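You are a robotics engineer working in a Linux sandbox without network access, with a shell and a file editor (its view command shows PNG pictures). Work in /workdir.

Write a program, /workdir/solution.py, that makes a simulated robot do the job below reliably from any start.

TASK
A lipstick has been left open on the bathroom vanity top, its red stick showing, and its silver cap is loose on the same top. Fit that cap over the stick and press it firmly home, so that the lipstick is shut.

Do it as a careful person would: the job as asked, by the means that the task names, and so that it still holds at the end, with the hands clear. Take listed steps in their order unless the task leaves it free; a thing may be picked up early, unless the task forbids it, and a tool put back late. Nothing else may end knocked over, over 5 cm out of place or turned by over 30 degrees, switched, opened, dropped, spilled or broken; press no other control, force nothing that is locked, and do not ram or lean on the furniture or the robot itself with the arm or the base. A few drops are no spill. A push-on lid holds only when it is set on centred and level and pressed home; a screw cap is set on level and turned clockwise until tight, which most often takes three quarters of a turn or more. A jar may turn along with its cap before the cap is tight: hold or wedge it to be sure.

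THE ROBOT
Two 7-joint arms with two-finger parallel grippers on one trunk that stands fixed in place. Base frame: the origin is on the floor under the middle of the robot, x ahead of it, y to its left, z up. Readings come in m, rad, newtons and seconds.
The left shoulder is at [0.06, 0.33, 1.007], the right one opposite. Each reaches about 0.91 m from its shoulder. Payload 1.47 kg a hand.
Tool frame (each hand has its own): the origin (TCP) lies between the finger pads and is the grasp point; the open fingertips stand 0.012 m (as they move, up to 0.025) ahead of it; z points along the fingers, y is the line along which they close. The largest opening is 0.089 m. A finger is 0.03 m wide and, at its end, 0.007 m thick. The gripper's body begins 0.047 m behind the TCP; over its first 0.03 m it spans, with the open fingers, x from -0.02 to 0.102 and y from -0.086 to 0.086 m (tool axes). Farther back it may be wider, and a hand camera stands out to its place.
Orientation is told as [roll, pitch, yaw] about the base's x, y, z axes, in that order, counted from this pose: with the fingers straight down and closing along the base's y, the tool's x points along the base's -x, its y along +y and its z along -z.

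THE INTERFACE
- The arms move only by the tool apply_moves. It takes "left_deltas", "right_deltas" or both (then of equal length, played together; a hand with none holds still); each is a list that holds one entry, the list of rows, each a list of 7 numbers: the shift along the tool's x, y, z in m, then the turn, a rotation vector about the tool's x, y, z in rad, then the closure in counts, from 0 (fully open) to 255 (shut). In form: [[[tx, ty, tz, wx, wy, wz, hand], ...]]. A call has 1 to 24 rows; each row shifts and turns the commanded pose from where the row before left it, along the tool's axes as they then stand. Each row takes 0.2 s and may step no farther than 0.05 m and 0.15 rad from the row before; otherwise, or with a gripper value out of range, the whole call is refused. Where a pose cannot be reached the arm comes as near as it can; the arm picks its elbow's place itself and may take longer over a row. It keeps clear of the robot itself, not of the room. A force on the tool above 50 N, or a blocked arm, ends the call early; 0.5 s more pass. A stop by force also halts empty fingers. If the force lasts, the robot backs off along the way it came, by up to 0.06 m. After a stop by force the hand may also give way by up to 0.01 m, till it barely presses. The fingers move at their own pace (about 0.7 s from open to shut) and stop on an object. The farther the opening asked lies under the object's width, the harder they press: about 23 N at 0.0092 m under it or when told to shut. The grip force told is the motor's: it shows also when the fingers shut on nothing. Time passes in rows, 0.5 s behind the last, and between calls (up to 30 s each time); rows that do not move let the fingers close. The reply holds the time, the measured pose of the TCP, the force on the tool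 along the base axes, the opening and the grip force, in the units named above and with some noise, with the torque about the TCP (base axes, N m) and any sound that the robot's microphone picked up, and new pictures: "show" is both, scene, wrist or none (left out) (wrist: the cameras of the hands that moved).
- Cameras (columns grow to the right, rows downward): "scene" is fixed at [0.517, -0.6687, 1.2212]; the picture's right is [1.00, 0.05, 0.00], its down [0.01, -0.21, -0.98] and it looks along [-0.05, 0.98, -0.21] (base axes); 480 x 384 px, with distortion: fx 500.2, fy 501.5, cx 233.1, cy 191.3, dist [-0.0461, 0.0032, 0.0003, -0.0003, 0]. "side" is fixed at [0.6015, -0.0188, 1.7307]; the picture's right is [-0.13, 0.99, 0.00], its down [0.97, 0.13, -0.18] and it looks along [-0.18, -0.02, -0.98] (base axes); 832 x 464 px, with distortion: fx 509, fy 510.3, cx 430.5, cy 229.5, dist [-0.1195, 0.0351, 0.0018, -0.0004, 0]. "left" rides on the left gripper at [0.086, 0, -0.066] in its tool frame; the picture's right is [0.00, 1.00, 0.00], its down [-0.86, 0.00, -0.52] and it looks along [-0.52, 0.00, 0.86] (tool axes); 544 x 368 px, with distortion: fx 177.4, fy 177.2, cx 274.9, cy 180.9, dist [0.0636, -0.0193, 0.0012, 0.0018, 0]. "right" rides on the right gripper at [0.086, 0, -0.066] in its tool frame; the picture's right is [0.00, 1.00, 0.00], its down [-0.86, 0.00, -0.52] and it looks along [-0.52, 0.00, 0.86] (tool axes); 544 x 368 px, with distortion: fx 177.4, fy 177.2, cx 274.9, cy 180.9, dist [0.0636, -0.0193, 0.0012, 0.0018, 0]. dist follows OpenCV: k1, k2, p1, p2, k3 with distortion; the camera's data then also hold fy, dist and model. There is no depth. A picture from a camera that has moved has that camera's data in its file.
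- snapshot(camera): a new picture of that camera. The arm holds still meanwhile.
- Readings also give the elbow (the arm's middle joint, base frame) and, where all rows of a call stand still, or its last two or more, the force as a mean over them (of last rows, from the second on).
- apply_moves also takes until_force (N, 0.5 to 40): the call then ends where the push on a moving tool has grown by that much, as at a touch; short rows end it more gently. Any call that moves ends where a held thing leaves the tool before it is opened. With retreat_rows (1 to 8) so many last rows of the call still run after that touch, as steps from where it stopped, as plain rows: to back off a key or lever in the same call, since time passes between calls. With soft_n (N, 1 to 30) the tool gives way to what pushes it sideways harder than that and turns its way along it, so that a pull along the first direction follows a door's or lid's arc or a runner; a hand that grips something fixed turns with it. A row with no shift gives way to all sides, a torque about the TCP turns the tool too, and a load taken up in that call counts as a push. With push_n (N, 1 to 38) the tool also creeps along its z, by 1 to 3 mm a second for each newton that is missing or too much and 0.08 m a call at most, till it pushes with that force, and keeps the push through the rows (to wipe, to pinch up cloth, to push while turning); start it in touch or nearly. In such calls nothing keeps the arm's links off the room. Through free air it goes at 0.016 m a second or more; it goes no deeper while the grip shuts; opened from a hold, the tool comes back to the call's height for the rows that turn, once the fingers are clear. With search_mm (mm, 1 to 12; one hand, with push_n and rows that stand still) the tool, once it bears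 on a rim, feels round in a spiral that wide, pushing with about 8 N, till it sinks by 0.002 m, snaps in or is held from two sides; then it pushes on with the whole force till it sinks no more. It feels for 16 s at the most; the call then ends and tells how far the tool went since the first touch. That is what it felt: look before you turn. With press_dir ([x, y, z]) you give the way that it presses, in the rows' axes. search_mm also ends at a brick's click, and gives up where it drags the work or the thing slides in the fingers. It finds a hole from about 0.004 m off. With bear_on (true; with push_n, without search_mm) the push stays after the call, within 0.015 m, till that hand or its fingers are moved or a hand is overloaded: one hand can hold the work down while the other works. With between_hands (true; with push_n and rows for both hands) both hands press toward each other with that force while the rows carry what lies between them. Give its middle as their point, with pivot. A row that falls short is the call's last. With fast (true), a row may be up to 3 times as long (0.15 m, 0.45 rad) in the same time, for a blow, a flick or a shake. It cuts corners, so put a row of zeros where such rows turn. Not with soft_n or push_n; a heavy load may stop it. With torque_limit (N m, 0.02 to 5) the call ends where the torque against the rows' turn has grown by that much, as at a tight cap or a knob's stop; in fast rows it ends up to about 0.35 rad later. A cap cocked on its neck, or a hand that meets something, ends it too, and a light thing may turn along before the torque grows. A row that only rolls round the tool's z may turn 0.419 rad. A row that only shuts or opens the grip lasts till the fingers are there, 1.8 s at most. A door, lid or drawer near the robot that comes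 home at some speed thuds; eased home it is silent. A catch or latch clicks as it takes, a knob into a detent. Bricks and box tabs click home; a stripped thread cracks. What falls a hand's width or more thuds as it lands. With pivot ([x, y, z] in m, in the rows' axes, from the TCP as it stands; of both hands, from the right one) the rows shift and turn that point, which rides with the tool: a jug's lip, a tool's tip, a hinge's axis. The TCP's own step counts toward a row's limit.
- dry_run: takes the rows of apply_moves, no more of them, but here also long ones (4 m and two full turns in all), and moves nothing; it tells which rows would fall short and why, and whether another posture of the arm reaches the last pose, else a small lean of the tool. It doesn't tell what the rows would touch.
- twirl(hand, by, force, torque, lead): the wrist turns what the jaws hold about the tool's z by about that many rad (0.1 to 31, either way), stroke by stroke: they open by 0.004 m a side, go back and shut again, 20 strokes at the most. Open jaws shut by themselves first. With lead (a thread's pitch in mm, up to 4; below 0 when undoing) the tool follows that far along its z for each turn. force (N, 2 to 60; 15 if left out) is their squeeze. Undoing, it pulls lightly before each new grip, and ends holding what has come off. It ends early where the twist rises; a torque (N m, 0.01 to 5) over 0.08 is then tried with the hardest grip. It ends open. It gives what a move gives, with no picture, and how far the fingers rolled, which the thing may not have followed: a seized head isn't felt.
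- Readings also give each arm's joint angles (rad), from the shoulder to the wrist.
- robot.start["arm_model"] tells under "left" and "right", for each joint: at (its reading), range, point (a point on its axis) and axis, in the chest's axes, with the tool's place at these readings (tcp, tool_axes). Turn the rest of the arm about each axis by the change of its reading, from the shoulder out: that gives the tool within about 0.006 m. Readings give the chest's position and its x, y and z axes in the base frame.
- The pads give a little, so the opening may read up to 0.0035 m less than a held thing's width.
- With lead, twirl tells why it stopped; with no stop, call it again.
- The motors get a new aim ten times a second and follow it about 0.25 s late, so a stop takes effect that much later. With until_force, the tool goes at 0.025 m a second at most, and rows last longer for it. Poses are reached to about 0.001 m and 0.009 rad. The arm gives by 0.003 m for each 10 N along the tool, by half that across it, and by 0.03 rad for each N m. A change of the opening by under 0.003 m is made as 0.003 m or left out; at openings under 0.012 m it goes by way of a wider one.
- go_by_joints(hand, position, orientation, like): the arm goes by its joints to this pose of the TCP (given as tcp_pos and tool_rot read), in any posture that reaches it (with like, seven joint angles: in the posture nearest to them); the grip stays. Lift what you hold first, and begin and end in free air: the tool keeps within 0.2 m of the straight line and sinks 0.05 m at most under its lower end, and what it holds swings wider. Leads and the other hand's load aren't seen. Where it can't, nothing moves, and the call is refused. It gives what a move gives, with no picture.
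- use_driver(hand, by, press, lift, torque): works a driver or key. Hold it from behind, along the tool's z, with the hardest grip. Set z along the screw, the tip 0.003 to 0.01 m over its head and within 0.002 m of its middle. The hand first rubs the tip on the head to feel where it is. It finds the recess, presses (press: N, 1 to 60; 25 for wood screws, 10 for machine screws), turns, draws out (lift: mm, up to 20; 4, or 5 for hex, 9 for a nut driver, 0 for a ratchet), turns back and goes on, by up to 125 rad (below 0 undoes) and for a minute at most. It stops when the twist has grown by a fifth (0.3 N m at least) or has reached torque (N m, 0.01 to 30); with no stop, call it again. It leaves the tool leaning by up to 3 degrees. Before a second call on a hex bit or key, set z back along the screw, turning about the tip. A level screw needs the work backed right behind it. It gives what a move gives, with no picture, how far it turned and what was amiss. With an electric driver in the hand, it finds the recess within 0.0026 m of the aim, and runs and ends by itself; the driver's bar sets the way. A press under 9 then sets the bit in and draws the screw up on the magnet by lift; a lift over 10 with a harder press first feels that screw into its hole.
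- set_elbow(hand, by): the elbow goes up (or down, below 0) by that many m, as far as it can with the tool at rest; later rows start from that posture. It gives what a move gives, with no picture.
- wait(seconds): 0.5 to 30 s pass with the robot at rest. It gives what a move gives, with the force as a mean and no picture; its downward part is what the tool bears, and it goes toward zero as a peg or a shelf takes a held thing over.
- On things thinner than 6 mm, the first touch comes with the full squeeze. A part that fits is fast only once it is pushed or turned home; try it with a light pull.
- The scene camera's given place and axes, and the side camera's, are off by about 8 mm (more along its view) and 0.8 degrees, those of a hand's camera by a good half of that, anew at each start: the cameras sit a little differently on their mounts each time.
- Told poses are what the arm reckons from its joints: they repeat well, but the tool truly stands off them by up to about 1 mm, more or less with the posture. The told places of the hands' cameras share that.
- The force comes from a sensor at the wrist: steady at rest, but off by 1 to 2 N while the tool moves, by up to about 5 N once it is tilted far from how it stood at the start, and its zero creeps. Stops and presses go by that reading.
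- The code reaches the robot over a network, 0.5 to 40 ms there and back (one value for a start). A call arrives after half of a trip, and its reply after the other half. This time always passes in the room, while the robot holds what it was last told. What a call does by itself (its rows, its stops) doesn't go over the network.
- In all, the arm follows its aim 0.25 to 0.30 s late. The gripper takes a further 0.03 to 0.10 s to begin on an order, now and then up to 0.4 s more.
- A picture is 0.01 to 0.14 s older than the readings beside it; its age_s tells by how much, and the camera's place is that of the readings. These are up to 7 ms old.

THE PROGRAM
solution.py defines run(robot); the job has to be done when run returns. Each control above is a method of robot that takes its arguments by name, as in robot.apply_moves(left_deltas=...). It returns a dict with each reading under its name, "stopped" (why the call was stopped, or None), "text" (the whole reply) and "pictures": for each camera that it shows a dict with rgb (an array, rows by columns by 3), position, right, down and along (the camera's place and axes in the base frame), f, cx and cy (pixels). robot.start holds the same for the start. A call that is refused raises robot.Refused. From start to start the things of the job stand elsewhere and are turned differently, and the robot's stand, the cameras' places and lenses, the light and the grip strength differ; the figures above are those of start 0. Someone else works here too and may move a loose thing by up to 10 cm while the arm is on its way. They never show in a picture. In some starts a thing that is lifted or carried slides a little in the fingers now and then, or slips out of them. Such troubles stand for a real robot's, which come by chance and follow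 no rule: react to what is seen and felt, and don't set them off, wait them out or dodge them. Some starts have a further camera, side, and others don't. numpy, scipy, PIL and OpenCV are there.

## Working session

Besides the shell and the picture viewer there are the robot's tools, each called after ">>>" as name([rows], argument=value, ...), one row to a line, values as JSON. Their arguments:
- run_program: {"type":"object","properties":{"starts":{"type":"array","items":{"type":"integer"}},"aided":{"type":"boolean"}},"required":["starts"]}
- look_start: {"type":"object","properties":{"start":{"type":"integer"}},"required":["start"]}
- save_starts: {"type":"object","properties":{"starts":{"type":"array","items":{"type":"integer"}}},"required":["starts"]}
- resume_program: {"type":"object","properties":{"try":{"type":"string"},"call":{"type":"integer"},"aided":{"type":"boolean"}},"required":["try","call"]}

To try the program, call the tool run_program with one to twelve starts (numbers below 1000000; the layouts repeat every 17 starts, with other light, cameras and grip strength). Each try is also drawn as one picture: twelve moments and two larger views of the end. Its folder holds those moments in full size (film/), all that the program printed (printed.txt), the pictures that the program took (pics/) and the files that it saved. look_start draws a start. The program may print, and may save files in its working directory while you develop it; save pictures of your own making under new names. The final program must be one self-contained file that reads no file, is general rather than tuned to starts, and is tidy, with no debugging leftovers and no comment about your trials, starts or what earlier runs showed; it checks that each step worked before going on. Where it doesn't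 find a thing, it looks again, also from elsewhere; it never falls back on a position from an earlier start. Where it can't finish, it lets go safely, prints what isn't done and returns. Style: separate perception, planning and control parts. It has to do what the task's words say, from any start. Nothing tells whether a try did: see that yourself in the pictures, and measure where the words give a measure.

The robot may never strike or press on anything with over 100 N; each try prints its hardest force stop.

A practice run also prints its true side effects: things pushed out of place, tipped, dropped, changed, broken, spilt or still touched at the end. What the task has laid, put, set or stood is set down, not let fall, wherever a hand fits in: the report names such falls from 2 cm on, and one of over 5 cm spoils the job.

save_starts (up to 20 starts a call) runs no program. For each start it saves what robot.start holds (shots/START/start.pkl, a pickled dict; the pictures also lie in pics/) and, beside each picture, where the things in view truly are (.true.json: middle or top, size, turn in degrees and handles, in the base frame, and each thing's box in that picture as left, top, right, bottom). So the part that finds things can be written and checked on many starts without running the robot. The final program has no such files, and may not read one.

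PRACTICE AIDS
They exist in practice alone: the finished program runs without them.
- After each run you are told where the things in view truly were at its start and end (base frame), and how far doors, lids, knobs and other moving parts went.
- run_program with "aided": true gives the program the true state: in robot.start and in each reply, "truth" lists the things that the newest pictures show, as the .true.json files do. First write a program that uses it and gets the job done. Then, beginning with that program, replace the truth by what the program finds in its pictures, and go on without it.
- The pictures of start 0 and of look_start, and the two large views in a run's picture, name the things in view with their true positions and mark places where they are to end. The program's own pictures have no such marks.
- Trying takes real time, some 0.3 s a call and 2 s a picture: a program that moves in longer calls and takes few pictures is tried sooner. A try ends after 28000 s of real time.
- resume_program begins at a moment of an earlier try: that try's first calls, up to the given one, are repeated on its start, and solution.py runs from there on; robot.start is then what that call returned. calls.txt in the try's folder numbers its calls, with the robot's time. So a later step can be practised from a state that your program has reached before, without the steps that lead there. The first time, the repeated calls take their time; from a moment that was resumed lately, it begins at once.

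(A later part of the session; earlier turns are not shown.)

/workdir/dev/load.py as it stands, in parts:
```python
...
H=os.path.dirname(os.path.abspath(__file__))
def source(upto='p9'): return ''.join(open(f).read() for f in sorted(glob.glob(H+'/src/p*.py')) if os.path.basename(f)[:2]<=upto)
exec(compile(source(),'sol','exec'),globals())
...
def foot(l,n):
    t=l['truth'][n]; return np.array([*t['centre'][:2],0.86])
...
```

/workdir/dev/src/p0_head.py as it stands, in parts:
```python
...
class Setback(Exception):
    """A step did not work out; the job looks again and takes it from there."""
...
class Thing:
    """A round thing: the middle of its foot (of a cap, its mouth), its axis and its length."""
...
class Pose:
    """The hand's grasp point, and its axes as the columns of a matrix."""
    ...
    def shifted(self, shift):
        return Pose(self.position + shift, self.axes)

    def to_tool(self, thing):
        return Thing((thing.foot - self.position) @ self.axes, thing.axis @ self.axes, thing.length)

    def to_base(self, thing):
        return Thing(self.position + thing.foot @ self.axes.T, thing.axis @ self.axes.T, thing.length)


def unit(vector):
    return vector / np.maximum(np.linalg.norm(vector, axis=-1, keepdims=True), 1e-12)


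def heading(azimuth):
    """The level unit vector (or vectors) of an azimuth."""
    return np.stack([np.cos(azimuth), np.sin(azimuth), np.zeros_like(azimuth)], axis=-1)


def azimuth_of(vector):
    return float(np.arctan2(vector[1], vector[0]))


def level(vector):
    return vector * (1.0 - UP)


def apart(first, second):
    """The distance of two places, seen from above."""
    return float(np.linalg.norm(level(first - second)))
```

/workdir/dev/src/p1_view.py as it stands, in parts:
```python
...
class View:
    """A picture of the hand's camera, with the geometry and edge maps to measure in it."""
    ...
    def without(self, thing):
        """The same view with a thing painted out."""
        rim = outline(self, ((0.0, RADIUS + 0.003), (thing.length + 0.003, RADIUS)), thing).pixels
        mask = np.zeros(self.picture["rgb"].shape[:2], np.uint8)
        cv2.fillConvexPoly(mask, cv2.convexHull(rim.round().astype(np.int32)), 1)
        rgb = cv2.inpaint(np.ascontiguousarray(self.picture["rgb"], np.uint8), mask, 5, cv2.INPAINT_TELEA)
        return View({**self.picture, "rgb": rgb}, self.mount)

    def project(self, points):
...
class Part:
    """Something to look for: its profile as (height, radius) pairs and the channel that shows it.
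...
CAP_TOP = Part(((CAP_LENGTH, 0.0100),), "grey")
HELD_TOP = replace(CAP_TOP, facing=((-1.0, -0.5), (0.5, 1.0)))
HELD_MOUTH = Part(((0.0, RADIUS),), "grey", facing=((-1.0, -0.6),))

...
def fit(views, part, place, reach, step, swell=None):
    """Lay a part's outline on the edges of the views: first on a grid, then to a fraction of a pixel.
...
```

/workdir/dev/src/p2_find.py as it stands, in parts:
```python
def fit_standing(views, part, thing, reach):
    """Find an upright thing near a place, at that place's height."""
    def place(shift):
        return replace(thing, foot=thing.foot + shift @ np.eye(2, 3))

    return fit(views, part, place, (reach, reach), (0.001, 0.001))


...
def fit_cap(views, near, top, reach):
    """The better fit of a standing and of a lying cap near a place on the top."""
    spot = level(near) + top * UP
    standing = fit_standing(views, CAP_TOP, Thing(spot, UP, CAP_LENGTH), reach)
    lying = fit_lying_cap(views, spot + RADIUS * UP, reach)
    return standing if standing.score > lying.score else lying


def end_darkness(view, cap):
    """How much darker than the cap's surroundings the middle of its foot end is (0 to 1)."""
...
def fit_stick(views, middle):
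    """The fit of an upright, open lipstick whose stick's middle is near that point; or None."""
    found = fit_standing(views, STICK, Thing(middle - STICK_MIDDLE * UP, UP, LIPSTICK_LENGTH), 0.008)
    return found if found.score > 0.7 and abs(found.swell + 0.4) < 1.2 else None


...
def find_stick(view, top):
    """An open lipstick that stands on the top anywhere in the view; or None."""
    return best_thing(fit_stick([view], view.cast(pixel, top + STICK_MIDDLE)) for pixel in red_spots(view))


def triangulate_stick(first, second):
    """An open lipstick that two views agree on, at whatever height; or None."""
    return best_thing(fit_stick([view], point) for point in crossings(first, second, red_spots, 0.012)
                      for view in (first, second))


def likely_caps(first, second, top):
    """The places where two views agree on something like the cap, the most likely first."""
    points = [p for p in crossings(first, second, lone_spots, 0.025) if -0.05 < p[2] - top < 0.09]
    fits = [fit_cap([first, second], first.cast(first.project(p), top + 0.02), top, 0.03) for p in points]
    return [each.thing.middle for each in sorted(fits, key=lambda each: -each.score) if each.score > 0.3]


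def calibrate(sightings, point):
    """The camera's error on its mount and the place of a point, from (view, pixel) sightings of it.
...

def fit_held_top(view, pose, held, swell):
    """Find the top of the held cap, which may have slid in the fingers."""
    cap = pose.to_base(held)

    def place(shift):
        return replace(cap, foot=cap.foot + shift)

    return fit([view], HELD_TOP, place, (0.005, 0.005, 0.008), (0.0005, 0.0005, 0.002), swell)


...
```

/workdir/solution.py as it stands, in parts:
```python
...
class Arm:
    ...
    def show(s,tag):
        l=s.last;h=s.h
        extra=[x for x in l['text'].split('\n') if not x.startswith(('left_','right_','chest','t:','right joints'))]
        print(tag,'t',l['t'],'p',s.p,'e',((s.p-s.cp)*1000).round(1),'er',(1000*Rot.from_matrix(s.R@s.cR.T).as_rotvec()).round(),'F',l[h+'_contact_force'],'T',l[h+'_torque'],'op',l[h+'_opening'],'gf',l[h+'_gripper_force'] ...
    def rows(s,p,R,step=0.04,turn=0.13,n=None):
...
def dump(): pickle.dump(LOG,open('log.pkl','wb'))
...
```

```bash
cd /workdir/dev; python - <<'E'
s=open('src/p2_find.py').read()
i=s.index('def fit_held_top')
s=s[:i]+'''def fit_held_top(view, cap, swell, sinking=0.0):
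    """Find the top of the held cap; it is taken to be at its height unless sinking is allowed."""
    freedoms = 3 if sinking else 2

    def place(shift):
        return replace(cap, foot=cap.foot + shift @ np.eye(freedoms, 3))

    reach, step = (0.006, 0.006, sinking), (0.0005, 0.0005, 0.002)
    return fit([view], HELD_TOP, place, reach[:freedoms], step[:freedoms], swell)


def fit_held_mouth(view, cap, hinge):
    """Find how the held cap has swung about its top; the flat finger pads leave it one hinge."""
    swing = np.cross(hinge, cap.axis)

    def place(angle):
        axis = cap.axis * np.cos(angle) + swing * np.sin(angle)
        return Thing(cap.top - axis * CAP_LENGTH, axis, CAP_LENGTH)

    return fit([view], HELD_MOUTH, place, (0.2,), (0.01,), swell=0.0)


def measure_held_cap(view, pose, held, swell):
    """How the cap sits in the fingers now, in the tool frame; None if it does not show as it should."""
    before = pose.to_base(held)
    for sinking in (0.0, 0.008):
        top = fit_held_top(view, before, swell, sinking)
        mouth = fit_held_mouth(view, top.thing, pose.axes[:, 1])
        cap = mouth.thing if mouth.score > 0.6 else top.thing
        if max(apart(cap.foot, before.foot), apart(cap.top, before.top)) < 0.001:
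            break
    return pose.to_tool(cap) if top.score > 0.35 else None


'''
open('src/p2_find.py','w').write(s)
s=open('src/p1_view.py').read()
s=s.replace('HELD_MOUTH = Part(((0.0, RADIUS),)','HELD_MOUTH = Part(((0.0, 0.0103),)')
open('src/p1_view.py','w').write(s)
E
cat > src/p3_plan.py <<'E'
# ======================================================================================
# Planning
# ======================================================================================

RIGHT_SHOULDER = np.array([0.06, -0.33, 1.007])
LEFT_REST = np.array([0.27, 0.27, 1.20])
CRUISE = 0.115        # over the top: there the hand and a held cap pass over the lipstick
GRIP_HEIGHT = 0.040   # on the standing cap
LEANS = np.radians([30, 36, 42, 50])
TURNS = np.radians([0, -20, 20, -40, 40, -60, 60])

# Points of the fingers in the tool frame: where they take a lying thing, and their lowest edge.
LOW_GRIP = np.array([-0.0105, 0.0, 0.0165])
FINGERTIP_EDGE = np.array([-0.015, 0.0, 0.024])


def bearing(point):
    """The azimuth of a point, seen from the right shoulder."""
    return azimuth_of(point - RIGHT_SHOULDER)


def wrapped(angle):
    return (angle + np.pi) % (2 * np.pi) - np.pi


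def leaning(point, azimuth, lean, anchor=np.zeros(3)):
    """The pose with the tool's anchor at a point, the fingers leaning toward the camera's azimuth."""
    axes = Rotation.from_euler("yz", [-lean, azimuth]).as_matrix() @ np.diag([1.0, -1.0, -1.0])
    return Pose(point - axes @ anchor, axes)


def upright(held, foot, azimuth):
    """The pose in which a held thing stands upright on that foot."""
    return leaning(foot, azimuth, np.arctan2(held.axis[0], -held.axis[2]), held.foot)


def survey_poses():
    """Poses from which the camera overlooks the top, the middle of the robot's reach first."""
    places = [(0.43, -0.15, 1.10, 35), (0.46, 0.00, 1.10, 35), (0.56, -0.10, 1.10, 35),
              (0.42, -0.03, 1.12, 15), (0.44, -0.18, 1.12, 15), (0.60, 0.02, 1.10, 35)]
    return [leaning(np.array(place), 0.3, np.radians(lean)) for *place, lean in places]


def look_pose(foot, turn=0.0, lean=30, back=0.04, aside=0.0, height=CRUISE):
    """A pose that has a place on the top in view, ahead of the fingers."""
    azimuth = bearing(foot) + turn
    offset = height * UP - back * heading(azimuth) + aside * heading(azimuth + np.pi / 2)
    return leaning(foot + offset, azimuth, np.radians(lean))


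def calibration_poses(foot):
    """Looks at one place that differ enough in turn, lean and distance to tell the camera's mount."""
    return [look_pose(foot, back=0.10, height=0.20), look_pose(foot, back=0.12),
            look_pose(foot, lean=50, back=0.08), look_pose(foot, turn=-0.6, aside=-0.03),
            look_pose(foot, lean=10, back=0.05), look_pose(foot, turn=0.7, lean=32), look_pose(foot)]


def path(start, goal, stride, swing_step=0.13):
    """Poses along the straight line; the hand swings round the way that its wrist allows."""
    def azimuth(pose):
        middle = bearing(pose.position) + 0.2
        return middle + wrapped(azimuth_of(np.cross(UP, pose.axes[:, 1])) - middle)

    swing = azimuth(goal) - azimuth(start)
    rest = Rotation.from_matrix(goal.axes @ start.axes.T)
    rest = (Rotation.from_rotvec(-swing * UP) * rest).as_rotvec()
    way = goal.position - start.position
    count = max(np.linalg.norm(way) / stride, (abs(swing) + np.linalg.norm(rest)) / swing_step)
    shares = np.linspace(0, 1, int(count) + 2)[1:]
    turns = (Rotation.from_rotvec(t * swing * UP) * Rotation.from_rotvec(t * rest) for t in shares)
    return [Pose(start.position + t * way, turn.as_matrix() @ start.axes) for t, turn in zip(shares, turns)]


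def clearance(pose, opening, thing):
    """The gap between the hand and a thing."""
    inner, outer = RADIUS, opening / 2
    boxes = np.array([[(-0.015, inner, -0.020), (0.015, outer + 0.014, 0.025)],
                      [(-0.020, 0.0, -0.047), (0.020, outer + 0.040, -0.020)],
                      [(-0.020, 0.0, -0.077), (0.105, 0.086, -0.047)],
                      [(-0.070, 0.0, -0.250), (0.105, 0.086, -0.077)]])
    points = pose.to_tool(thing).at(np.linspace(0, thing.length, 12)[:, None, None])
    points[..., 1] = np.abs(points[..., 1])
    outside = np.maximum(np.maximum(boxes[:, 0] - points, points - boxes[:, 1]), 0)
    return float(np.linalg.norm(outside, axis=-1).min()) - RADIUS


def leans_back(pose):
    """Whether the hand's body is on the robot's side of the fingers, where the room is free."""
    slant = level(pose.axes[:, 2])
    return slant @ heading(bearing(pose.position)) >= 0.4 * np.linalg.norm(slant) - 0.01


def roomy(poses, opening, obstacle, least):
    """The poses that keep clear of an obstacle: those with ample room first, in their order."""
    gaps = [(min(clearance(pose, opening, obstacle), 0.012), pose) for pose in poses if leans_back(pose)]
    return [pose for gap, pose in sorted(gaps, key=lambda each: -each[0]) if gap >= least]


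def standing_grasps(cap, least_lean):
    grip = cap.at(GRIP_HEIGHT)
    return [leaning(grip, bearing(grip) + turn, lean) for lean in LEANS[LEANS >= least_lean] for turn in TURNS]


def raising_grasp(thing, grip_height):
    """A flat grasp on a lying thing, from which a quarter turn of the hand stands it on its foot."""
    return leaning(thing.at(grip_height), azimuth_of(-thing.axis), np.radians(60), LOW_GRIP)


def shifting_grasps(thing, turns):
    """Steep grasps on a lying thing, with the camera at these turns from its axis."""
    azimuths = sorted(azimuth_of(thing.axis) + np.array(turns),
                      key=lambda azimuth: abs(wrapped(azimuth - bearing(thing.middle))))
    return [leaning(thing.middle, azimuth, lean, LOW_GRIP)
            for lean in np.radians([0, 20, 35, 50]) for azimuth in azimuths]


def standing_places(held, spots):
    """Poses that stand a held thing on one of the spots."""
    turns = [*TURNS, *np.radians([-120, -135, -150, 120, 135, 150])]
    return [upright(held, spot, bearing(spot) + turn) for spot in spots for turn in turns]


def lying_places(grasp, thing, spots):
    """Poses that lay a thing on one of the spots, its top end pointing at the robot if possible."""
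    poses = []
    for spot, miss in product(spots, np.radians([0, -25, 25, -50, 50, -90, 90, -135, 135, 180])):
        turn = Rotation.from_rotvec((bearing(spot) + miss - azimuth_of(-thing.axis)) * UP).as_matrix()
        position = spot + RADIUS * UP + turn @ (grasp.position - thing.middle)
        poses.append(Pose(position, turn @ grasp.axes))
    return poses


def free_spots(home, obstacle):
    """Places near a known place on the top that lie well away from an obstacle."""
    turns = np.radians([-90, -45, 90, 45, 0])
    spots = [home, *(home + far * heading(bearing(home) + turn) for far in (0.04, 0.08) for turn in turns)]
    return [spot for spot in spots if apart(spot, obstacle.middle) > 0.075][:4]


E
cat > src/p4_ctrl.py <<'E'
# ======================================================================================
# Control
# ======================================================================================

class Hand:
    """One arm and its gripper. Moves start from the measured pose, so errors do not add up."""

    WIDEST = 0.089
    GIVE_DOWN = 0.001       # per newton
    GIVE_ACROSS = 0.0002

    def __init__(self, robot, side):
        self.robot, self.side = robot, side
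        self.reading = robot.start
        self.closure = 0
        self.zero = np.zeros(3)
        self.heard_snap = False

    def read(self, name):
        return self.reading[f"{self.side}_{name}"]

    @property
    def pose(self):
        turn = Rotation.from_euler("xyz", self.read("tool_rot")).as_matrix()
        return Pose(np.array(self.read("tcp_pos")), turn @ np.diag([-1.0, 1.0, -1.0]))

    @property
    def force(self):
        """The force on the tool since it was last zeroed."""
        return self.reading.get(f"{self.side}_mean force", self.read("contact_force")) - self.zero

    @property
    def load(self):
        return float(self.force[2])

    def zero_force(self):
        self.zero = self.zero + self.force

    def holds(self, width):
        return abs(self.read("opening") - width) < 0.004 and self.read("gripper_force") > 5

    def picture(self):
        return self.robot.snapshot(camera=self.side)["pictures"][self.side]

    def rows(self, poses):
        rows = []
        for before, after in zip([self.pose, *poses], poses):
            shift = (after.position - before.position) @ before.axes
            turn = Rotation.from_matrix(before.axes.T @ after.axes).as_rotvec()
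            rows.append([*map(float, shift), *map(float, turn), self.closure])
        return rows

    def reaches(self, *goals):
        """Whether the arm can go through these poses in turn."""
        poses = [self.pose]
        for goal in goals:
            poses += path(poses[-1], goal, stride=0.3, swing_step=0.7)
        reply = self.robot.dry_run(**{f"{self.side}_deltas": [self.rows(poses[1:])]})
        return "short" not in reply["text"]

    def play(self, poses, **options):
        """Go through the poses and come to rest; True if something stopped the arm on the way."""
        rows = self.rows(poses + 2 * poses[-1:])
        for first in range(0, len(rows), 24):
            self.reading = self.robot.apply_moves(**{f"{self.side}_deltas": [rows[first:first + 24]]}, **options)
            self.heard_snap |= any(line.startswith("heard") and ("snap" in line or "click" in line)
                                   for line in self.reading["text"].splitlines())
            if self.reading["stopped"]:
                return True
        return False

    def move(self, goal, stride=0.035):
        """Go to a pose through free air."""
        stopped = self.play(path(self.pose, goal, stride))
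        if stopped or np.linalg.norm(goal.position - self.pose.position) > 0.008:
            raise Setback("the arm did not get where it was sent")

    def settle(self, goal):
        """Take out what a move has left of its error."""
        for _ in range(4):
            miss = Rotation.from_matrix(goal.axes @ self.pose.axes.T).magnitude()
            if apart(goal.position, self.pose.position) < 0.00015 and miss < 0.003:
                break
            self.move(goal)

    def lower(self, goal, stride):
        """Go slowly to a pose below; True if the hand touched something first."""
        return self.play(path(self.pose, goal, stride), until_force=2.5)

    def set_opening(self, width):
        self.closure = round(255 * (1 - width / self.WIDEST))

    def grip(self, width):
        """Open or shut the fingers to a width and wait for them."""
        self.set_opening(width)
        self.play([self.pose])

    def bear(self, anchor, load):
        """One step toward pressing down with a load, steering against the arm's sideways give."""
        down = np.clip((load - self.load) * self.GIVE_DOWN, -0.003, 0.002)
        across = level(0.5 * (anchor.position - self.pose.position) + self.GIVE_ACROSS * self.force)
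        self.play([Pose(self.pose.position + across - down * UP, anchor.axes)])

    def press(self, load, travel):
        """Press straight down with a load, unless the hand sinks by more than travel; then ease off."""
        anchor = self.pose
        for _ in range(30):
            if self.load > load - 1 or anchor.position[2] - self.pose.position[2] > travel:
                break
            self.bear(anchor, load)
        self.ease(anchor)

    def ease(self, anchor):
        """Back off till the hand barely presses."""
        for _ in range(20):
            if self.load < 2:
                break
            self.bear(anchor, 1)


E
cat > src/p5_job.py <<'E'
# ======================================================================================
# The job
# ======================================================================================

class Job:
    """Looks at how things stand, takes the next step from there, and checks what came of it."""

    ROUNDS = 14
    OPEN = 0.046
    OPEN_LENGTHWISE = 0.072
    NEARLY_SHUT = 0.016

    def __init__(self, robot):
        self.hand = Hand(robot, "right")
        self.other_hand = Hand(robot, "left")
        self.mount = np.zeros(6)
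        self.top = None         # the height of the vanity's top
        self.lipstick = None    # as last seen
        self.home = None        # the place where the cap was first seen
        self.held = None        # what the fingers hold, in the tool frame
        self.swell = 0.0        # how much wider the held cap's top shows than its model
        self.maybe_capped = False

    def run(self):
        self.other_hand.move(replace(self.other_hand.pose, position=LEFT_REST))
        for _ in range(self.ROUNDS):
            try:
                if self.next_step():
                    return True
            except Setback as setback:
                print(f"Setback: {setback}.")
                self.let_go()
        return False

    def next_step(self):
        """Do what is due; True once the lipstick is seen shut."""
        if self.top is None:
            self.calibrate_camera()
        shut = self.find_shut_lipstick() if self.maybe_capped else None
        if shut and self.hand.heard_snap:
            return True
        if shut:
            self.press_on_top(shut)
            return False
        self.hand.heard_snap = False
        cap = self.find_cap()
        if cap.stands:
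            self.pick_up(cap)
            self.put_on()
        else:
            self.tend_lying_cap(cap)
        return False

    # ---- getting about ----

    def travel(self, goal):
        """Go to a pose at or above cruising height, rising first if the hand is lower."""
        if self.top is not None and self.hand.pose.position[2] < self.top + CRUISE - 0.005:
            self.hand.move(self.over(self.hand.pose), stride=0.02)
        if not self.hand.reaches(goal):
            raise Setback("a pose is out of reach")
        self.hand.move(goal)

    def over(self, pose, height=CRUISE):
        return pose.shifted((self.top + height - pose.position[2]) * UP)

    def choose(self, poses, opening, least=0.0):
        """The first of the poses that has room beside the lipstick and is within reach; or None."""
        usable = roomy(poses, opening, self.lipstick, least)
        return next((pose for pose in usable if self.hand.reaches(self.over(pose), pose)), None)

    # ---- looking ----

    def look(self):
        return View(self.hand.picture(), self.mount)

    def views_from(self, poses):
        """A view from each pose that is within reach."""
        if self.held is None:
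            self.hand.set_opening(self.NEARLY_SHUT)
        for pose in poses:
            if self.hand.reaches(pose):
                self.travel(pose)
                yield self.look()

    def calibrate_camera(self):
        """Find the lipstick; from several looks at it, learn the camera's mount and the top's height."""
        views, lipstick = [], None
        for view in self.views_from(survey_poses()):
            lipstick = next(filter(None, (triangulate_stick(earlier, view) for earlier in views)), None)
            views.append(view)
            if lipstick:
                break
        else:
            raise Setback("the open lipstick is nowhere to be seen")
        sightings = []
        for view in self.views_from(calibration_poses(lipstick.foot)):
            seen = find_stick(view, lipstick.foot[2])
            if seen:
                sightings.append((view, view.project(seen.at(STICK_MIDDLE))))
        if len(sightings) < 5:
            raise Setback("the lipstick did not show from enough sides")
        mount, middle, miss = calibrate(sightings, lipstick.at(STICK_MIDDLE))
        if miss > 1.2:
            raise Setback("the looks at the lipstick do not agree")
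        self.mount, self.top = mount, middle[2] - STICK_MIDDLE
        self.lipstick = replace(lipstick, foot=middle - STICK_MIDDLE * UP)

    def sight_lipstick(self, view):
        seen = find_stick(view, self.top)
        self.lipstick = seen or self.lipstick
        return seen

    def find_lipstick(self):
        if not any(self.sight_lipstick(view) for view in self.views_from(survey_poses())):
            raise Setback("the open lipstick is nowhere to be seen")

    def look_past_lipstick(self, poses):
        """Views with the lipstick painted out, so that it cannot be taken for the cap."""
        for view in self.views_from(poses):
            self.sight_lipstick(view)
            yield view.without(self.lipstick)

    def find_cap(self):
        """Survey the top, then take a close look at each likely place."""
        views, tried = [], []
        for view in self.look_past_lipstick(survey_poses()):
            places = [place for earlier in views[::-1] for place in likely_caps(earlier, view, self.top)]
            views.append(view)
            for place in places:
                if all(apart(place, other) > 0.02 for other in tried):
                    tried.append(place)
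                    cap = self.inspect(level(place) + self.top * UP)
                    if cap:
                        self.home = level(cap.middle) + self.top * UP if self.home is None else self.home
                        return cap
        raise Setback("the cap is nowhere to be seen")

    def inspect(self, place):
        """The cap, if two close looks show it near that place; or None."""
        views = list(self.look_past_lipstick(close_look_poses(place)))
        found = fit_cap(views, place, self.top, 0.025) if len(views) == 2 else None
        return found.thing if found and found.score > 0.45 else None

    def find_shut_lipstick(self):
        """The cap, if close looks show it on the lipstick with the stick out of sight; or None."""
        views = list(self.views_from(close_look_poses(self.lipstick.foot)))
        if views and not any(self.sight_lipstick(view) for view in views):
            found = fit_standing(views, CAP_TOP, Thing(self.lipstick.at(SHOULDER), UP, CAP_LENGTH), 0.02)
            if found.score > 0.45:
                return found.thing
        self.maybe_capped = False
        return None

    # ---- taking and leaving ----

    def take(self, grasp, thing, width):
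        """Go down to a grasp, which the open hand is above, and shut the fingers on the thing."""
        if self.hand.lower(grasp, stride=0.005):
            if self.hand.pose.position[2] > grasp.position[2] + 0.005:
                raise Setback("the fingers met something on their way down")
            grasp = self.hand.pose.shifted(0.003 * UP)
        self.hand.settle(grasp)
        self.hand.grip(0.0)
        if not self.hand.holds(width):
            raise Setback("the fingers missed their hold")
        self.held = self.hand.pose.to_tool(thing)

    def check_hold(self):
        if self.hand.read("gripper_force") < 5 or self.hand.read("opening") < RADIUS:
            self.held = None
            raise Setback("the cap slipped out of the fingers")

    def set_down(self, place):
        """Carry what is held to a pose, lower it till the top bears it, and let go."""
        self.travel(self.over(place))
        self.check_hold()
        self.hand.move(place.shifted(0.02 * UP), stride=0.02)
        self.hand.zero_force()
        self.hand.lower(place.shifted(-0.006 * UP), stride=0.001)
        self.hand.ease(self.hand.pose)
        self.release()

    def release(self):
        self.hand.grip(min(self.hand.read("opening") + 0.02, Hand.WIDEST))
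        self.held = None
        self.hand.move(self.over(self.hand.pose), stride=0.015)

    def let_go(self):
        """Stand a held cap on a free spot, so that the next round starts with an empty hand."""
        if self.held is None:
            return
        try:
            self.check_hold()
            spots = free_spots(self.home, self.lipstick)
            self.set_down(self.choose(standing_places(self.held, spots), self.OPEN))
        except Setback as setback:
            print(f"Setback: {setback}.")

    # ---- the standing cap ----

    def pick_up(self, cap):
        outermost = self.lipstick.at(CRUISE) + 0.02 * heading(bearing(self.lipstick.foot))
        leans = (lean for lean in LEANS if self.hand.reaches(leaning(outermost, bearing(outermost), lean)))
        grasp = self.choose(standing_grasps(cap, next(leans, LEANS[-1])), self.OPEN, least=-0.002)
        if grasp is None:
            raise Setback("the hand has no way to the cap")
        self.hand.set_opening(self.OPEN)
        self.travel(self.over(grasp))
        self.hand.move(self.over(grasp, 0.085))
        found = fit_standing([self.look()], CAP_TOP, cap, 0.006)
        if found.score < 0.45:
            raise Setback("the cap is no longer where it was")
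        self.take(grasp.shifted(found.thing.foot - cap.foot), found.thing, 2 * RADIUS)

        # The flat pads have centred the cap and stood it square between them.
        gripped = fit_held_top(self.look(), found.thing, swell=None)
        if gripped.score < 0.35:
            raise Setback("the cap does not show between the fingers")
        held = self.hand.pose.to_tool(gripped.thing)
        self.held, self.swell = replace(held, axis=unit(held.axis * (1, 0, 1))), gripped.swell

    def fitting_pose(self, height, back=0.0):
        """The pose with the held cap upright over the lipstick, its mouth at that height."""
        azimuth = bearing(self.lipstick.foot)
        return upright(self.held, self.lipstick.at(height) - back * heading(azimuth), azimuth)

    def has_slid(self):
        """Whether a new picture shows the held cap's top off its place in the fingers."""
        self.check_hold()
        cap = self.hand.pose.to_base(self.held)
        found = fit_held_top(self.look(), cap, self.swell)
        return found.score < 0.35 or apart(found.thing.top, cap.top) > 0.0008

    def line_up(self):
        """Measure the lipstick and the cap's seat in the fingers, and bring the mouth over the stick."""
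        height = CRUISE - GRIP_HEIGHT
        for _ in range(6):
            before = self.fitting_pose(height, back=0.04)
            self.travel(before)
            self.maybe_capped = True
            self.check_hold()
            view = self.look()
            held = measure_held_cap(view, self.hand.pose, self.held, self.swell)
            if held is None:
                raise Setback("the cap sits askew in the fingers")
            self.held = held
            if not self.sight_lipstick(view):
                self.find_lipstick()
                continue
            after = self.fitting_pose(height, back=0.04)
            if apart(before.position, after.position) > 0.004 or before.axes[:, 2] @ after.axes[:, 2] < 0.9995:
                continue
            self.hand.move(self.fitting_pose(height, back=0.025))
            nearer = fit_stick([view, self.look()], self.lipstick.at(STICK_MIDDLE))
            if nearer is None:
                continue
            self.lipstick = nearer.thing
            self.hand.move(self.fitting_pose(height))
            self.hand.settle(self.fitting_pose(LIPSTICK_LENGTH + 0.005))
            if not self.has_slid():
                return
        raise Setback("the cap and the lipstick do not stay lined up")

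    def slide_on(self):
        """Lower the cap over the stick, feeling round if it catches; True once it rests near home."""
        clear_of_sleeve = self.fitting_pose(SLEEVE_TOP + 0.004)
        self.hand.zero_force()
        if self.hand.lower(clear_of_sleeve, stride=0.002):
            return False
        rings = [(0.0, 1), (0.0008, 4), (0.0015, 6)]
        offsets = [far * heading(bearing(self.lipstick.foot) + 2 * np.pi * k / count)
                   for far, count in rings for k in range(count)]
        for offset in offsets:
            self.hand.move(clear_of_sleeve.shifted(offset))
            self.hand.settle(clear_of_sleeve.shifted(offset))
            self.hand.zero_force()
            touched = self.hand.lower(self.fitting_pose(SHOULDER - 0.006).shifted(offset), stride=0.0012)
            self.check_hold()
            if not touched:
                return False
            if self.hand.pose.to_base(self.held).foot[2] - self.top < SHOULDER + 0.008:
                return True
            self.hand.ease(self.hand.pose)
        return False

    def put_on(self):
        """Fit the held cap over the stick and press it as hard as the grip can bear."""
        for _ in range(3):
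            self.line_up()
            if self.slide_on():
                self.hand.press(min(0.7 * self.hand.read("gripper_force"), 20), travel=0.004)
                self.release()
                return
        raise Setback("the cap does not go over the stick")

    def press_on_top(self, cap):
        """Press a cap that sits on the lipstick home with the shut fingertips."""
        poses = [leaning(cap.top, bearing(cap.top), lean, FINGERTIP_EDGE) for lean in LEANS]
        pose = next((pose for pose in poses if self.hand.reaches(self.over(pose), pose)), None)
        if pose is None:
            raise Setback("the lipstick is out of reach")
        self.hand.set_opening(0.0)
        self.travel(self.over(pose))
        self.hand.settle(pose.shifted(0.008 * UP))
        self.hand.zero_force()
        if not self.hand.lower(pose.shifted(-0.008 * UP), stride=0.001):
            raise Setback("the fingertips missed the cap")
        self.hand.press(38, travel=0.005)

    # ---- the lying cap ----

    def find_mouth(self, cap):
        """The lying cap with its foot at the open end, which shows as a dark hole."""
        ends = [cap, Thing(cap.top, -cap.axis, CAP_LENGTH)]
        for end, other in sorted([ends, ends[::-1]], key=lambda pair: apart(pair[0].foot, RIGHT_SHOULDER)):
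            for view in self.views_from(end_look_poses(end)):
                return end if end_darkness(view, end) > 0.65 else other
        raise Setback("the cap's ends cannot be looked at")

    def tend_lying_cap(self, cap):
        """Stand a lying cap on its mouth; if it lies badly for that, lay it better first."""
        cap = self.find_mouth(cap)
        spots = free_spots(self.home, self.lipstick)
        grasp = self.choose([raising_grasp(cap, 0.031)], self.OPEN, least=0.005)
        place = grasp and self.choose(standing_places(grasp.to_tool(cap), spots), self.OPEN, least=0.01)
        opening, width = self.OPEN, 2 * RADIUS
        if not place:
            grasp = self.choose(shifting_grasps(cap, (0, np.pi)), opening)
            if not grasp:
                opening, width = self.OPEN_LENGTHWISE, CAP_LENGTH
                grasp = self.choose(shifting_grasps(cap, (np.pi / 2, -np.pi / 2)), opening)
            place = grasp and self.choose(lying_places(grasp, cap, spots), opening, least=0.01)
        if not place:
            raise Setback("the hand has no way to the lying cap")
        self.hand.set_opening(opening)
        self.travel(self.over(grasp))
        self.hand.move(grasp.shifted(0.05 * UP))
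        self.take(grasp, cap, width)
        self.set_down(place)


def run(robot):
    job = Job(robot)
    if job.run():
        job.travel(survey_poses()[0])
        print("Done: the cap is on the lipstick and has snapped home.")
    else:
        print("Not done: the lipstick is not shut.")
E
python - <<'E'
s=open('src/p3_plan.py').read()
s=s.replace('''def path(start''','''def close_look_poses(foot):
    return [look_pose(foot, back=0.07, aside=-0.025), look_pose(foot, back=0.04, aside=0.025)]


def end_look_poses(thing):
    """Poses that put the camera above and beyond the foot end of a lying thing."""
    eye = thing.at(-0.11)
    offset = thing.foot - eye
    for turn in (0.0, -0.5, 0.5):
        azimuth = bearing(eye) + turn
        lean = np.radians(35) + np.arctan2(min(offset @ heading(azimuth), 0), 0.2)
        yield leaning(level(eye) + (thing.foot[2] + 0.21) * UP, azimuth, lean, CAMERA)


def path(start''')
s=s.replace('''FINGERTIP_EDGE = np.array([-0.015, 0.0, 0.024])
''','''FINGERTIP_EDGE = np.array([-0.015, 0.0, 0.024])
CAMERA = np.array([0.086, 0.0, -0.066])
''')
open('src/p3_plan.py','w').write(s)
E
cat > shim.py <<'E'


# ---------------------------------------------------------------- dev shim
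import pickle, traceback, time as _time
np.set_printoptions(precision=2, suppress=True, linewidth=220)
_LOG = []; _T = {}; _NOTES = []
def note(*a):
    _NOTES.append(' '.join(str(x) for x in a))
class _Rec:
    def __init__(s, robot):
        s._r = robot; s.start = robot.start; s.Refused = robot.Refused; s.last = robot.start; s._tr(robot.start)
    def _tr(s, rep):
        tr = rep.get('truth')
        if tr:
            for t in (tr['things'] if isinstance(tr, dict) else tr): _T[t['name']] = t
    def __getattr__(s, name):
        f = getattr(s._r, name)
        def call(**kw):
            rep = f(**kw); s._tr(rep)
            stack = [x.name for x in traceback.extract_stack()[:-1] if x.name not in ('run', '<module>', 'call', 'wrapper', '<genexpr>', '_run', 'next_step')][-6:]
            if name == 'snapshot':
                l = s.last
                _LOG.append(dict(tag='%d' % len(_LOG), stack=stack, pic=rep['pictures'][kw['camera']], truth=dict(_T), p=np.array(l['right_tcp_pos']),
                                 R=Rotation.from_euler('xyz', l['right_tool_rot']).as_matrix() @ np.diag([-1., 1, -1]), op=l['right_opening']))
                note('  pic', len(_LOG) - 1, '/'.join(stack), *[(n[-3:], _T[n]['centre'], _T[n]['tilt']) for n in ('lipstick', 'lipstick cap') if n in _T])
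            elif name == 'dry_run': note('  dry', rep['text'][:300].replace('\n', ' | '))
            else:
                s.last = rep
                extra = [x[:110] for x in rep['text'].split('\n') if not x.startswith(('left_', 'right_', 'chest', 't:'))]
                note('  %6.1f' % rep['t'], '/'.join(stack[-4:]), np.round(np.array(rep['right_tcp_pos']) * 1e3, 1), rep['right_tool_rot'], 'F', rep.get('right_mean force', rep['right_contact_force']), 'op', rep['right_opening'], rep['right_gripper_force'], *extra)
            return rep
        return call
def _fmt(x):
    if isinstance(x, Fit): return '%s s%.2f w%.2f' % (_fmt(x.thing), x.score, x.swell)
    if isinstance(x, Thing): return 'T%s%s' % (x.foot * 1e3, x.axis * 1e3)
    if isinstance(x, (tuple, list)): return '(' + ', '.join(_fmt(y) for y in x) + ')'
    if isinstance(x, np.ndarray): return str(x * 1e3)
    return str(x)
def _watch(name):
    f = globals()[name]
    def wrapper(*a, **k):
        r = f(*a, **k); note('=', name, _fmt(r)); return r
    globals()[name] = wrapper
for _n in 'calibrate find_stick triangulate_stick likely_caps fit_cap fit_standing fit_held_top fit_held_mouth measure_held_cap end_darkness'.split():
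    if _n in globals(): _watch(_n)
_print = print
def print(*a):
    note('PRINT', *a); _print(*a)
_real = run
#HOOK
def run(robot):
    t0 = _time.time(); rec = _Rec(robot)
    try: _real(rec)
    except BaseException: note(traceback.format_exc()); raise
    finally:
        pickle.dump(_LOG, open('log.pkl', 'wb')); open('notes.txt', 'w').write('\n'.join(_NOTES) + '\n')
        _print('pics', len(_LOG), 't', rec.last['t'], 'real %.0f' % (_time.time() - t0))
E
cat > build.py <<'E'
import glob,sys,os
H=os.path.dirname(os.path.abspath(__file__))
s=''.join(open(f).read() for f in sorted(glob.glob(H+'/src/p*.py')))
if 'final' not in sys.argv:
    hook=open(H+'/'+sys.argv[1]).read() if len(sys.argv)>1 else ''
    s+=open(H+'/shim.py').read().replace('#HOOK',hook)
open(H+'/../solution.py','w').write(s); compile(s,'s','exec'); print(len(s.splitlines()),'lines')
E
cat > hook_dry.py <<'E'
def _real(robot):
    h=Hand(robot,'right'); l=Hand(robot,'left'); l.move(replace(l.pose,position=LEFT_REST))
    for p in survey_poses()+[leaning(np.array([.9,.1,.95]),.5,0.), leaning(np.array([.55,-.05,.95]),.5-3.0,0.), leaning(np.array([.55,-.05,.89]),.5,1.05)]:
        poses=path(h.pose,p,.3,.7)
        r=robot._r.dry_run(right_deltas=[h.rows(poses)]); _print(len(poses),r)
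E
python build.py hook_dry.py
```

```text
1170 lines
```

>>> run_program(starts=[0], aided=true)

```text
start 0: the program ran to its end; ended at 2 s after 10 calls; force stops 0; side effects: none; picture: runs/007_start0/film.png
truly, at the start (base frame, m): lipstick middle [0.668, 0.058, 0.893], turned -74.0 degrees; vanity light switch middle [0.706, 0.233, 1.196], turned to -0.0 degrees (shut 0.0, open 44.0); lipstick cap middle [0.58, -0.09, 0.883], turned -90.0 degrees; exhaust fan switch middle [0.754, 0.233, 1.196], turned to -0.0 degrees (shut 0.0, open 44.0)
truly, at the end (base frame, m): lipstick middle [0.668, 0.058, 0.893], turned -74.0 degrees; lipstick cap middle [0.58, -0.09, 0.883], turned -90.0 degrees; vanity light switch middle [0.706, 0.233, 1.196], turned to -0.0 degrees (shut 0.0, open 44.0)
truly, parts that move: vanity light switch turns from 0 (shut) to 44 (open) degrees: -0 at the start, -0 to -0 on the way, -0 at the end; exhaust fan switch turns from 0 (shut) to 44 (open) degrees: -0 at the start, -0 to -0 on the way, -0 at the end
oot_top_z': [0.86, 0.926]}, {'name': 'lipstick cap', 'centre': [0.58, -0.09, 0.883], 'size': [0.021, 0.021, 0.047], 'yaw': -90.0, 'tilt': 0, 'foot_top_z': [0.86, 0.907]}, {'name': 'vanity light switch', 'centre': [0.706, 0.233, 1.196], 'handles': [[0.706, 0.23, 1.194]], 'moves': 'turns', 'axis': [-1.0, 0.0, 0.0], 'pivot': [0.706, 0.244, 1.2], 'now': -0.0, 'shut_open': [0.0, 44.0]}], 'pictures': {}}
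4 {'stopped': None, 'text': 'right hand would fall short: row 2, 3, 4 (row 2: the arm is stretched; short by 0.004 m and 0.017 rad; no clear posture reaches the last pose from here)', 'right hand would fall short': 'row 2, 3, 4 (row 2: the arm is stretched; short by 0.004 m and 0.017 rad; no clear posture reaches the last pose from here)', 'truth': [{'name': 'lipstick', 'centre': [0.668, 0.058, 0.893], 'size': [0.021, 0.021, 0.066], 'yaw': -74.0, 'tilt': 0, 'foot_top_z': [0.86, 0.926]}, {'name': 'lipstick cap', 'centre': [0.58, -0.09, 0.883], 'size': [0.021, 0.021, 0.047], 'yaw': -90.0, 'tilt': 0, 'foot_top_z': [0.86, 0.907]}, {'name': 'vanity light switch', 'centre': [0.706, 0.233, 1.196], 'handles': [[0.706, 0.23, 1.194]], 'moves': 'turns', 'axis': [-1.0, 0.0, 0.0], 'pivot': [0.706, 0.244, 1.2], 'now': -0.0, 'shut_open': [0.0, 44.0]}], 'pictures': {}}
2 {'stopped': None, 'text': 'every row is in reach', 'every row is in reach': '', 'truth': [{'name': 'lipstick', 'centre': [0.668, 0.058, 0.893], 'size': [0.021, 0.021, 0.066], 'yaw': -74.0, 'tilt': 0, 'foot_top_z': [0.86, 0.926]}, {'name': 'lipstick cap', 'centre': [0.58, -0.09, 0.883], 'size': [0.021, 0.021, 0.047], 'yaw': -90.0, 'tilt': 0, 'foot_top_z': [0.86, 0.907]}, {'name': 'vanity light switch', 'centre': [0.706, 0.233, 1.196], 'handles': [[0.706, 0.23, 1.194]], 'moves': 'turns', 'axis': [-1.0, 0.0, 0.0], 'pivot': [0.706, 0.244, 1.2], 'now': -0.0, 'shut_open': [0.0, 44.0]}], 'pictures': {}}
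6 {'stopped': None, 'text': 'every row is in reach', 'every row is in reach': '', 'truth': [{'name': 'lipstick', 'centre': [0.668, 0.058, 0.893], 'size': [0.021, 0.021, 0.066], 'yaw': -74.0, 'tilt': 0, 'foot_top_z': [0.86, 0.926]}, {'name': 'lipstick cap', 'centre': [0.58, -0.09, 0.883], 'size': [0.021, 0.021, 0.047], 'yaw': -90.0, 'tilt': 0, 'foot_top_z': [0.86, 0.907]}, {'name': 'vanity light switch', 'centre': [0.706, 0.233, 1.196], 'handles': [[0.706, 0.23, 1.194]], 'moves': 'turns', 'axis': [-1.0, 0.0, 0.0], 'pivot': [0.706, 0.244, 1.2], 'now': -0.0, 'shut_open': [0.0, 44.0]}], 'pictures': {}}
pics 0 t 2.2 real 3
```

```bash
cd /workdir/dev; sed -i 's/return "short" not in reply\["text"\]/return "every row is in reach" in reply["text"]/' src/p4_ctrl.py; cut -c1-150 ../runs/007_start0/printed.txt; python build.py
```

```text
5 {'stopped': None, 'text': 'every row is in reach', 'every row is in reach': '', 'truth': [{'name': 'lipstick', 'centre': [0.668, 0.058, 0.893], 'siz
5 {'stopped': None, 'text': 'every row is in reach', 'every row is in reach': '', 'truth': [{'name': 'lipstick', 'centre': [0.668, 0.058, 0.893], 'siz
5 {'stopped': None, 'text': 'every row is in reach', 'every row is in reach': '', 'truth': [{'name': 'lipstick', 'centre': [0.668, 0.058, 0.893], 'siz
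5 {'stopped': None, 'text': 'every row is in reach', 'every row is in reach': '', 'truth': [{'name': 'lipstick', 'centre': [0.668, 0.058, 0.893], 'siz
5 {'stopped': None, 'text': 'every row is in reach', 'every row is in reach': '', 'truth': [{'name': 'lipstick', 'centre': [0.668, 0.058, 0.893], 'siz
5 {'stopped': None, 'text': 'every row is in reach', 'every row is in reach': '', 'truth': [{'name': 'lipstick', 'centre': [0.668, 0.058, 0.893], 'siz
4 {'stopped': None, 'text': 'right hand would fall short: row 2, 3, 4 (row 2: the arm is stretched; short by 0.004 m and 0.017 rad; no clear posture r
2 {'stopped': None, 'text': 'every row is in reach', 'every row is in reach': '', 'truth': [{'name': 'lipstick', 'centre': [0.668, 0.058, 0.893], 'siz
6 {'stopped': None, 'text': 'every row is in reach', 'every row is in reach': '', 'truth': [{'name': 'lipstick', 'centre': [0.668, 0.058, 0.893], 'siz
pics 0 t 2.2 real 3
1165 lines
```

>>> run_program(starts=[0], aided=true)

```text
start 0: the program ran to its end; ended at 490 s after 593 calls; force stops 0; side effects: none; picture: runs/008_start0/film.png
truly, at the start (base frame, m): lipstick middle [0.668, 0.058, 0.893], turned -74.0 degrees; vanity light switch middle [0.706, 0.233, 1.196], turned to -0.0 degrees (shut 0.0, open 44.0); lipstick cap middle [0.58, -0.09, 0.883], turned -90.0 degrees; exhaust fan switch middle [0.754, 0.233, 1.196], turned to -0.0 degrees (shut 0.0, open 44.0)
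truly, at the end (base frame, m): lipstick middle [0.667, 0.059, 0.893], turned -74.0 degrees; lipstick cap middle [0.667, 0.059, 0.91], turned 168.0 degrees; left tip-out tray middle [0.473, -0.273, 0.717], turned to -0.0 degrees (shut 0.0, open 40.0); vanity light switch middle [0.706, 0.233, 1.196], turned to -0.0 degrees (shut 0.0, open 44.0)
truly, parts that move: vanity light switch turns from 0 (shut) to 44 (open) degrees: -0 at the start, -0 to -0 on the way, -0 at the end; exhaust fan switch turns from 0 (shut) to 44 (open) degrees: -0 at the start, -0 to -0 on the way, -0 at the end; left tip-out tray turns from 0 (shut) to 40 (open) degrees: -0 at the start, -0 to -0 on the way, -0 at the end; left vanity drawer slides from 0 (shut) to 328 (open) mm: 0 at the start, 0 to 0 on the way, 0 at the end; basin stopper slides from 0 (shut) to 15 (open) mm: 0 at the start, 0 to 0 on the way, 0 at the end; faucet lever turns from 0 (shut) to 25 (open) degrees: -0 at the start, -0 to -0 on the way, -0 at the end; faucet temperature collar turns from -45 (shut) to 45 (open) degrees: 0 at the start, 0 to 0 on the way, 0 at the end; drain lift rod slides from 0 (shut) to 20 (open) mm: -0 at the start, -0 to -0 on the way, -0 at the end
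Setback: the cap is nowhere to be seen.
Setback: the arm did not get where it was sent.
Setback: the cap slipped out of the fingers.
Setback: the arm did not get where it was sent.
Setback: the cap slipped out of the fingers.
Setback: the cap is nowhere to be seen.
Setback: the arm did not get where it was sent.
Setback: the cap slipped out of the fingers.
Setback: the cap is nowhere to be seen.
Setback: the cap is nowhere to be seen.
Done: the cap is on the lipstick and has snapped home.
pics 111 t 489.8 real 670
```

```bash
cd /workdir; grep -n -E "PRINT|^= (calibrate|likely_caps|fit_cap|triang)|  pic" runs/008_start0/notes.txt | cut -c1-210 | head -70
```

```text
6:  pic 0 _run_module_as_main/_run_code/calibrate_camera/views_from/look/picture ('ick', [0.668, 0.058, 0.893], 0) ('cap', [0.58, -0.09, 0.883], 0)
10:  pic 1 _run_module_as_main/_run_code/calibrate_camera/views_from/look/picture ('ick', [0.668, 0.058, 0.893], 0) ('cap', [0.58, -0.09, 0.883], 0)
13:= triangulate_stick T[672.39  60.49 861.3 ][   0.    0. 1000.]
17:  pic 2 _run_module_as_main/_run_code/calibrate_camera/views_from/look/picture ('ick', [0.668, 0.058, 0.893], 0) ('cap', [0.58, -0.09, 0.883], 0)
23:  pic 3 _run_module_as_main/_run_code/calibrate_camera/views_from/look/picture ('ick', [0.668, 0.058, 0.893], 0) ('cap', [0.58, -0.09, 0.883], 0)
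29:  pic 4 _run_module_as_main/_run_code/calibrate_camera/views_from/look/picture ('ick', [0.668, 0.058, 0.893], 0) ('cap', [0.58, -0.09, 0.883], 0)
35:  pic 5 _run_module_as_main/_run_code/calibrate_camera/views_from/look/picture ('ick', [0.668, 0.058, 0.893], 0) ('cap', [0.58, -0.09, 0.883], 0)
41:  pic 6 _run_module_as_main/_run_code/calibrate_camera/views_from/look/picture ('ick', [0.668, 0.058, 0.893], 0) ('cap', [0.58, -0.09, 0.883], 0)
47:  pic 7 _run_module_as_main/_run_code/calibrate_camera/views_from/look/picture ('ick', [0.668, 0.058, 0.893], 0) ('cap', [0.58, -0.09, 0.883], 0)
53:  pic 8 _run_module_as_main/_run_code/calibrate_camera/views_from/look/picture ('ick', [0.668, 0.058, 0.893], 0) ('cap', [0.58, -0.09, 0.883], 0)
56:= calibrate ([-2.98 -0.04 -0.81  3.16  4.25  1.08], [668.51  57.01 912.12], 0.6481490868338218)
60:  pic 9 _run_code/find_cap/look_past_lipstick/views_from/look/picture ('ick', [0.668, 0.058, 0.893], 0) ('cap', [0.58, -0.09, 0.883], 0)
67:  pic 10 _run_code/find_cap/look_past_lipstick/views_from/look/picture ('ick', [0.668, 0.058, 0.893], 0) ('cap', [0.58, -0.09, 0.883], 0)
71:= fit_cap T[ 716.42 -307.15  868.62][-615.66  788.01    0.  ] s0.11 w0.00
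73:= fit_cap T[580.94 -90.66 858.12][   0.    0. 1000.] s0.90 w-0.27
75:= fit_cap T[612.31 390.44 868.62][-34.9  999.39   0.  ] s0.19 w0.00
77:= fit_cap T[648.98  51.04 868.62][766.04 642.79   0.  ] s0.13 w0.00
78:= likely_caps ([580.94 -90.66 881.62])
82:  pic 11 find_cap/inspect/look_past_lipstick/views_from/look/picture ('ick', [0.668, 0.058, 0.893], 0) ('cap', [0.58, -0.09, 0.883], 0)
88:  pic 12 find_cap/inspect/look_past_lipstick/views_from/look/picture ('ick', [0.668, 0.058, 0.893], 0) ('cap', [0.58, -0.09, 0.883], 0)
93:= fit_cap T[580.38 -90.11 858.12][   0.    0. 1000.] s0.43 w0.50
97:  pic 13 _run_code/find_cap/look_past_lipstick/views_from/look/picture ('ick', [0.668, 0.058, 0.893], 0) ('cap', [0.58, -0.09, 0.883], 0)
101:= fit_cap T[ 731.56 -316.99  868.62][-615.66  788.01    0.  ] s0.18 w0.00
102:= likely_caps ()
104:= fit_cap T[ 646.28 -333.44  868.62][961.26 275.64   0.  ] s0.17 w0.00
105:= likely_caps ()
109:  pic 14 _run_code/find_cap/look_past_lipstick/views_from/look/picture ('ick', [0.668, 0.058, 0.893], 0) ('cap', [0.58, -0.09, 0.883], 0)
112:= fit_cap T[ 704.75 -279.45  858.12][   0.    0. 1000.] s0.17 w-1.25
113:= likely_caps ()
115:= fit_cap T[580.68 -91.01 858.12][   0.    0. 1000.] s0.92 w-0.27
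117:= fit_cap T[ 605.46 -318.61  868.62][809.02 587.79   0.  ] s0.30 w0.00
119:= fit_cap T[ 681.11 -261.67  858.12][   0.    0. 1000.] s0.58 w-0.12
121:= fit_cap T[ 605.04 -316.73  868.62][848.05 529.92   0.  ] s0.29 w0.00
122:= likely_caps ([580.68 -91.01 881.62], [ 681.11 -261.67  881.62])
124:= fit_cap T[ 718.39 -312.98  868.62][-669.13  743.14    0.  ] s0.13 w0.00
126:= fit_cap T[580.75 -91.02 858.12][   0.    0. 1000.] s0.90 w-0.15
128:= fit_cap T[443.96  46.99 868.62][ 34.9  999.39   0.  ] s0.37 w0.00
130:= fit_cap T[445.76  45.97 868.62][-34.9  999.39   0.  ] s0.38 w0.00
132:= fit_cap T[664.01  31.4  868.62][-559.19  829.04    0.  ] s0.17 w0.00
133:= likely_caps ([580.75 -91.02 881.62], [444.94  69.46 868.62], [444.78  70.47 868.62])
137:  pic 15 find_cap/inspect/look_past_lipstick/views_from/look/picture ('ick', [0.668, 0.058, 0.893], 0) ('cap', [0.58, -0.09, 0.883], 0)
142:  pic 16 find_cap/inspect/look_past_lipstick/views_from/look/picture ('ick', [0.668, 0.058, 0.893], 0) ('cap', [0.58, -0.09, 0.883], 0)
146:= fit_cap T[ 660.12 -254.56  868.62][978.15 207.91   0.  ] s0.28 w0.00
150:  pic 17 find_cap/inspect/look_past_lipstick/views_from/look/picture ('ick', [0.668, 0.058, 0.893], 0) ('cap', [0.58, -0.09, 0.883], 0)
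156:  pic 18 find_cap/inspect/look_past_lipstick/views_from/look/picture ('ick', [0.668, 0.058, 0.893], 0) ('cap', [0.58, -0.09, 0.883], 0)
162:= fit_cap T[445.76  24.97 868.62][-34.9  999.39   0.  ] s0.39 w0.00
166:  pic 19 _run_code/find_cap/look_past_lipstick/views_from/look/picture ('ick', [0.668, 0.058, 0.893], 0) ('cap', [0.58, -0.09, 0.883], 0)
169:= fit_cap T[ 728.93 -320.38  868.62][-241.92  970.3     0.  ] s0.18 w0.00
171:= fit_cap T[580.74 -91.41 858.12][   0.    0. 1000.] s0.57 w-0.13
173:= fit_cap T[447.98 119.33 868.62][-34.9  999.39   0.  ] s0.34 w0.00
175:= fit_cap T[447.15  32.32 868.62][-34.9  999.39   0.  ] s0.36 w0.00
176:= likely_caps ([580.74 -91.41 881.62], [446.33  55.8  868.62], [447.16 142.81 868.62])
178:= fit_cap T[ 650.94 -354.2   868.62][669.13 743.14   0.  ] s0.19 w0.00
180:= fit_cap T[562.2  225.77 868.62][173.65 984.81   0.  ] s0.22 w0.00
182:= fit_cap T[516.26 235.69 868.62][990.27 139.17   0.  ] s0.21 w0.00
183:= likely_caps ()
185:= fit_cap T[581.08 -91.46 858.12][   0.    0. 1000.] s0.58 w-0.30
187:= fit_cap T[ 729.89 -316.42  868.62][-309.02  951.06    0.  ] s0.17 w0.00
188:= likely_caps ([581.08 -91.46 881.62])
190:= fit_cap T[580.97 -91.41 858.12][   0.    0. 1000.] s0.54 w-0.08
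192:= fit_cap T[449.05  44.65 868.62][-173.65  984.81    0.  ] s0.32 w0.00
193:= likely_caps ([580.97 -91.41 881.62], [444.97  67.79 868.62])
197:  pic 20 find_cap/inspect/look_past_lipstick/views_from/look/picture ('ick', [0.668, 0.058, 0.893], 0) ('cap', [0.58, -0.09, 0.883], 0)
205:  pic 21 find_cap/inspect/look_past_lipstick/views_from/look/picture ('ick', [0.668, 0.058, 0.893], 0) ('cap', [0.58, -0.09, 0.883], 0)
209:= fit_cap T[440.71 100.44 868.62][104.53 994.52   0.  ] s0.38 w0.00
213:  pic 22 _run_code/find_cap/look_past_lipstick/views_from/look/picture ('ick', [0.668, 0.058, 0.893], 0) ('cap', [0.58, -0.09, 0.883], 0)
217:= fit_cap T[546.39 212.67 858.12][   0.    0. 1000.] s0.23 w-0.49
218:= likely_caps ()
219:= likely_caps ()
221:= fit_cap T[925.7  -59.26 868.62][-374.61  927.18    0.  ] s0.39 w0.00
```

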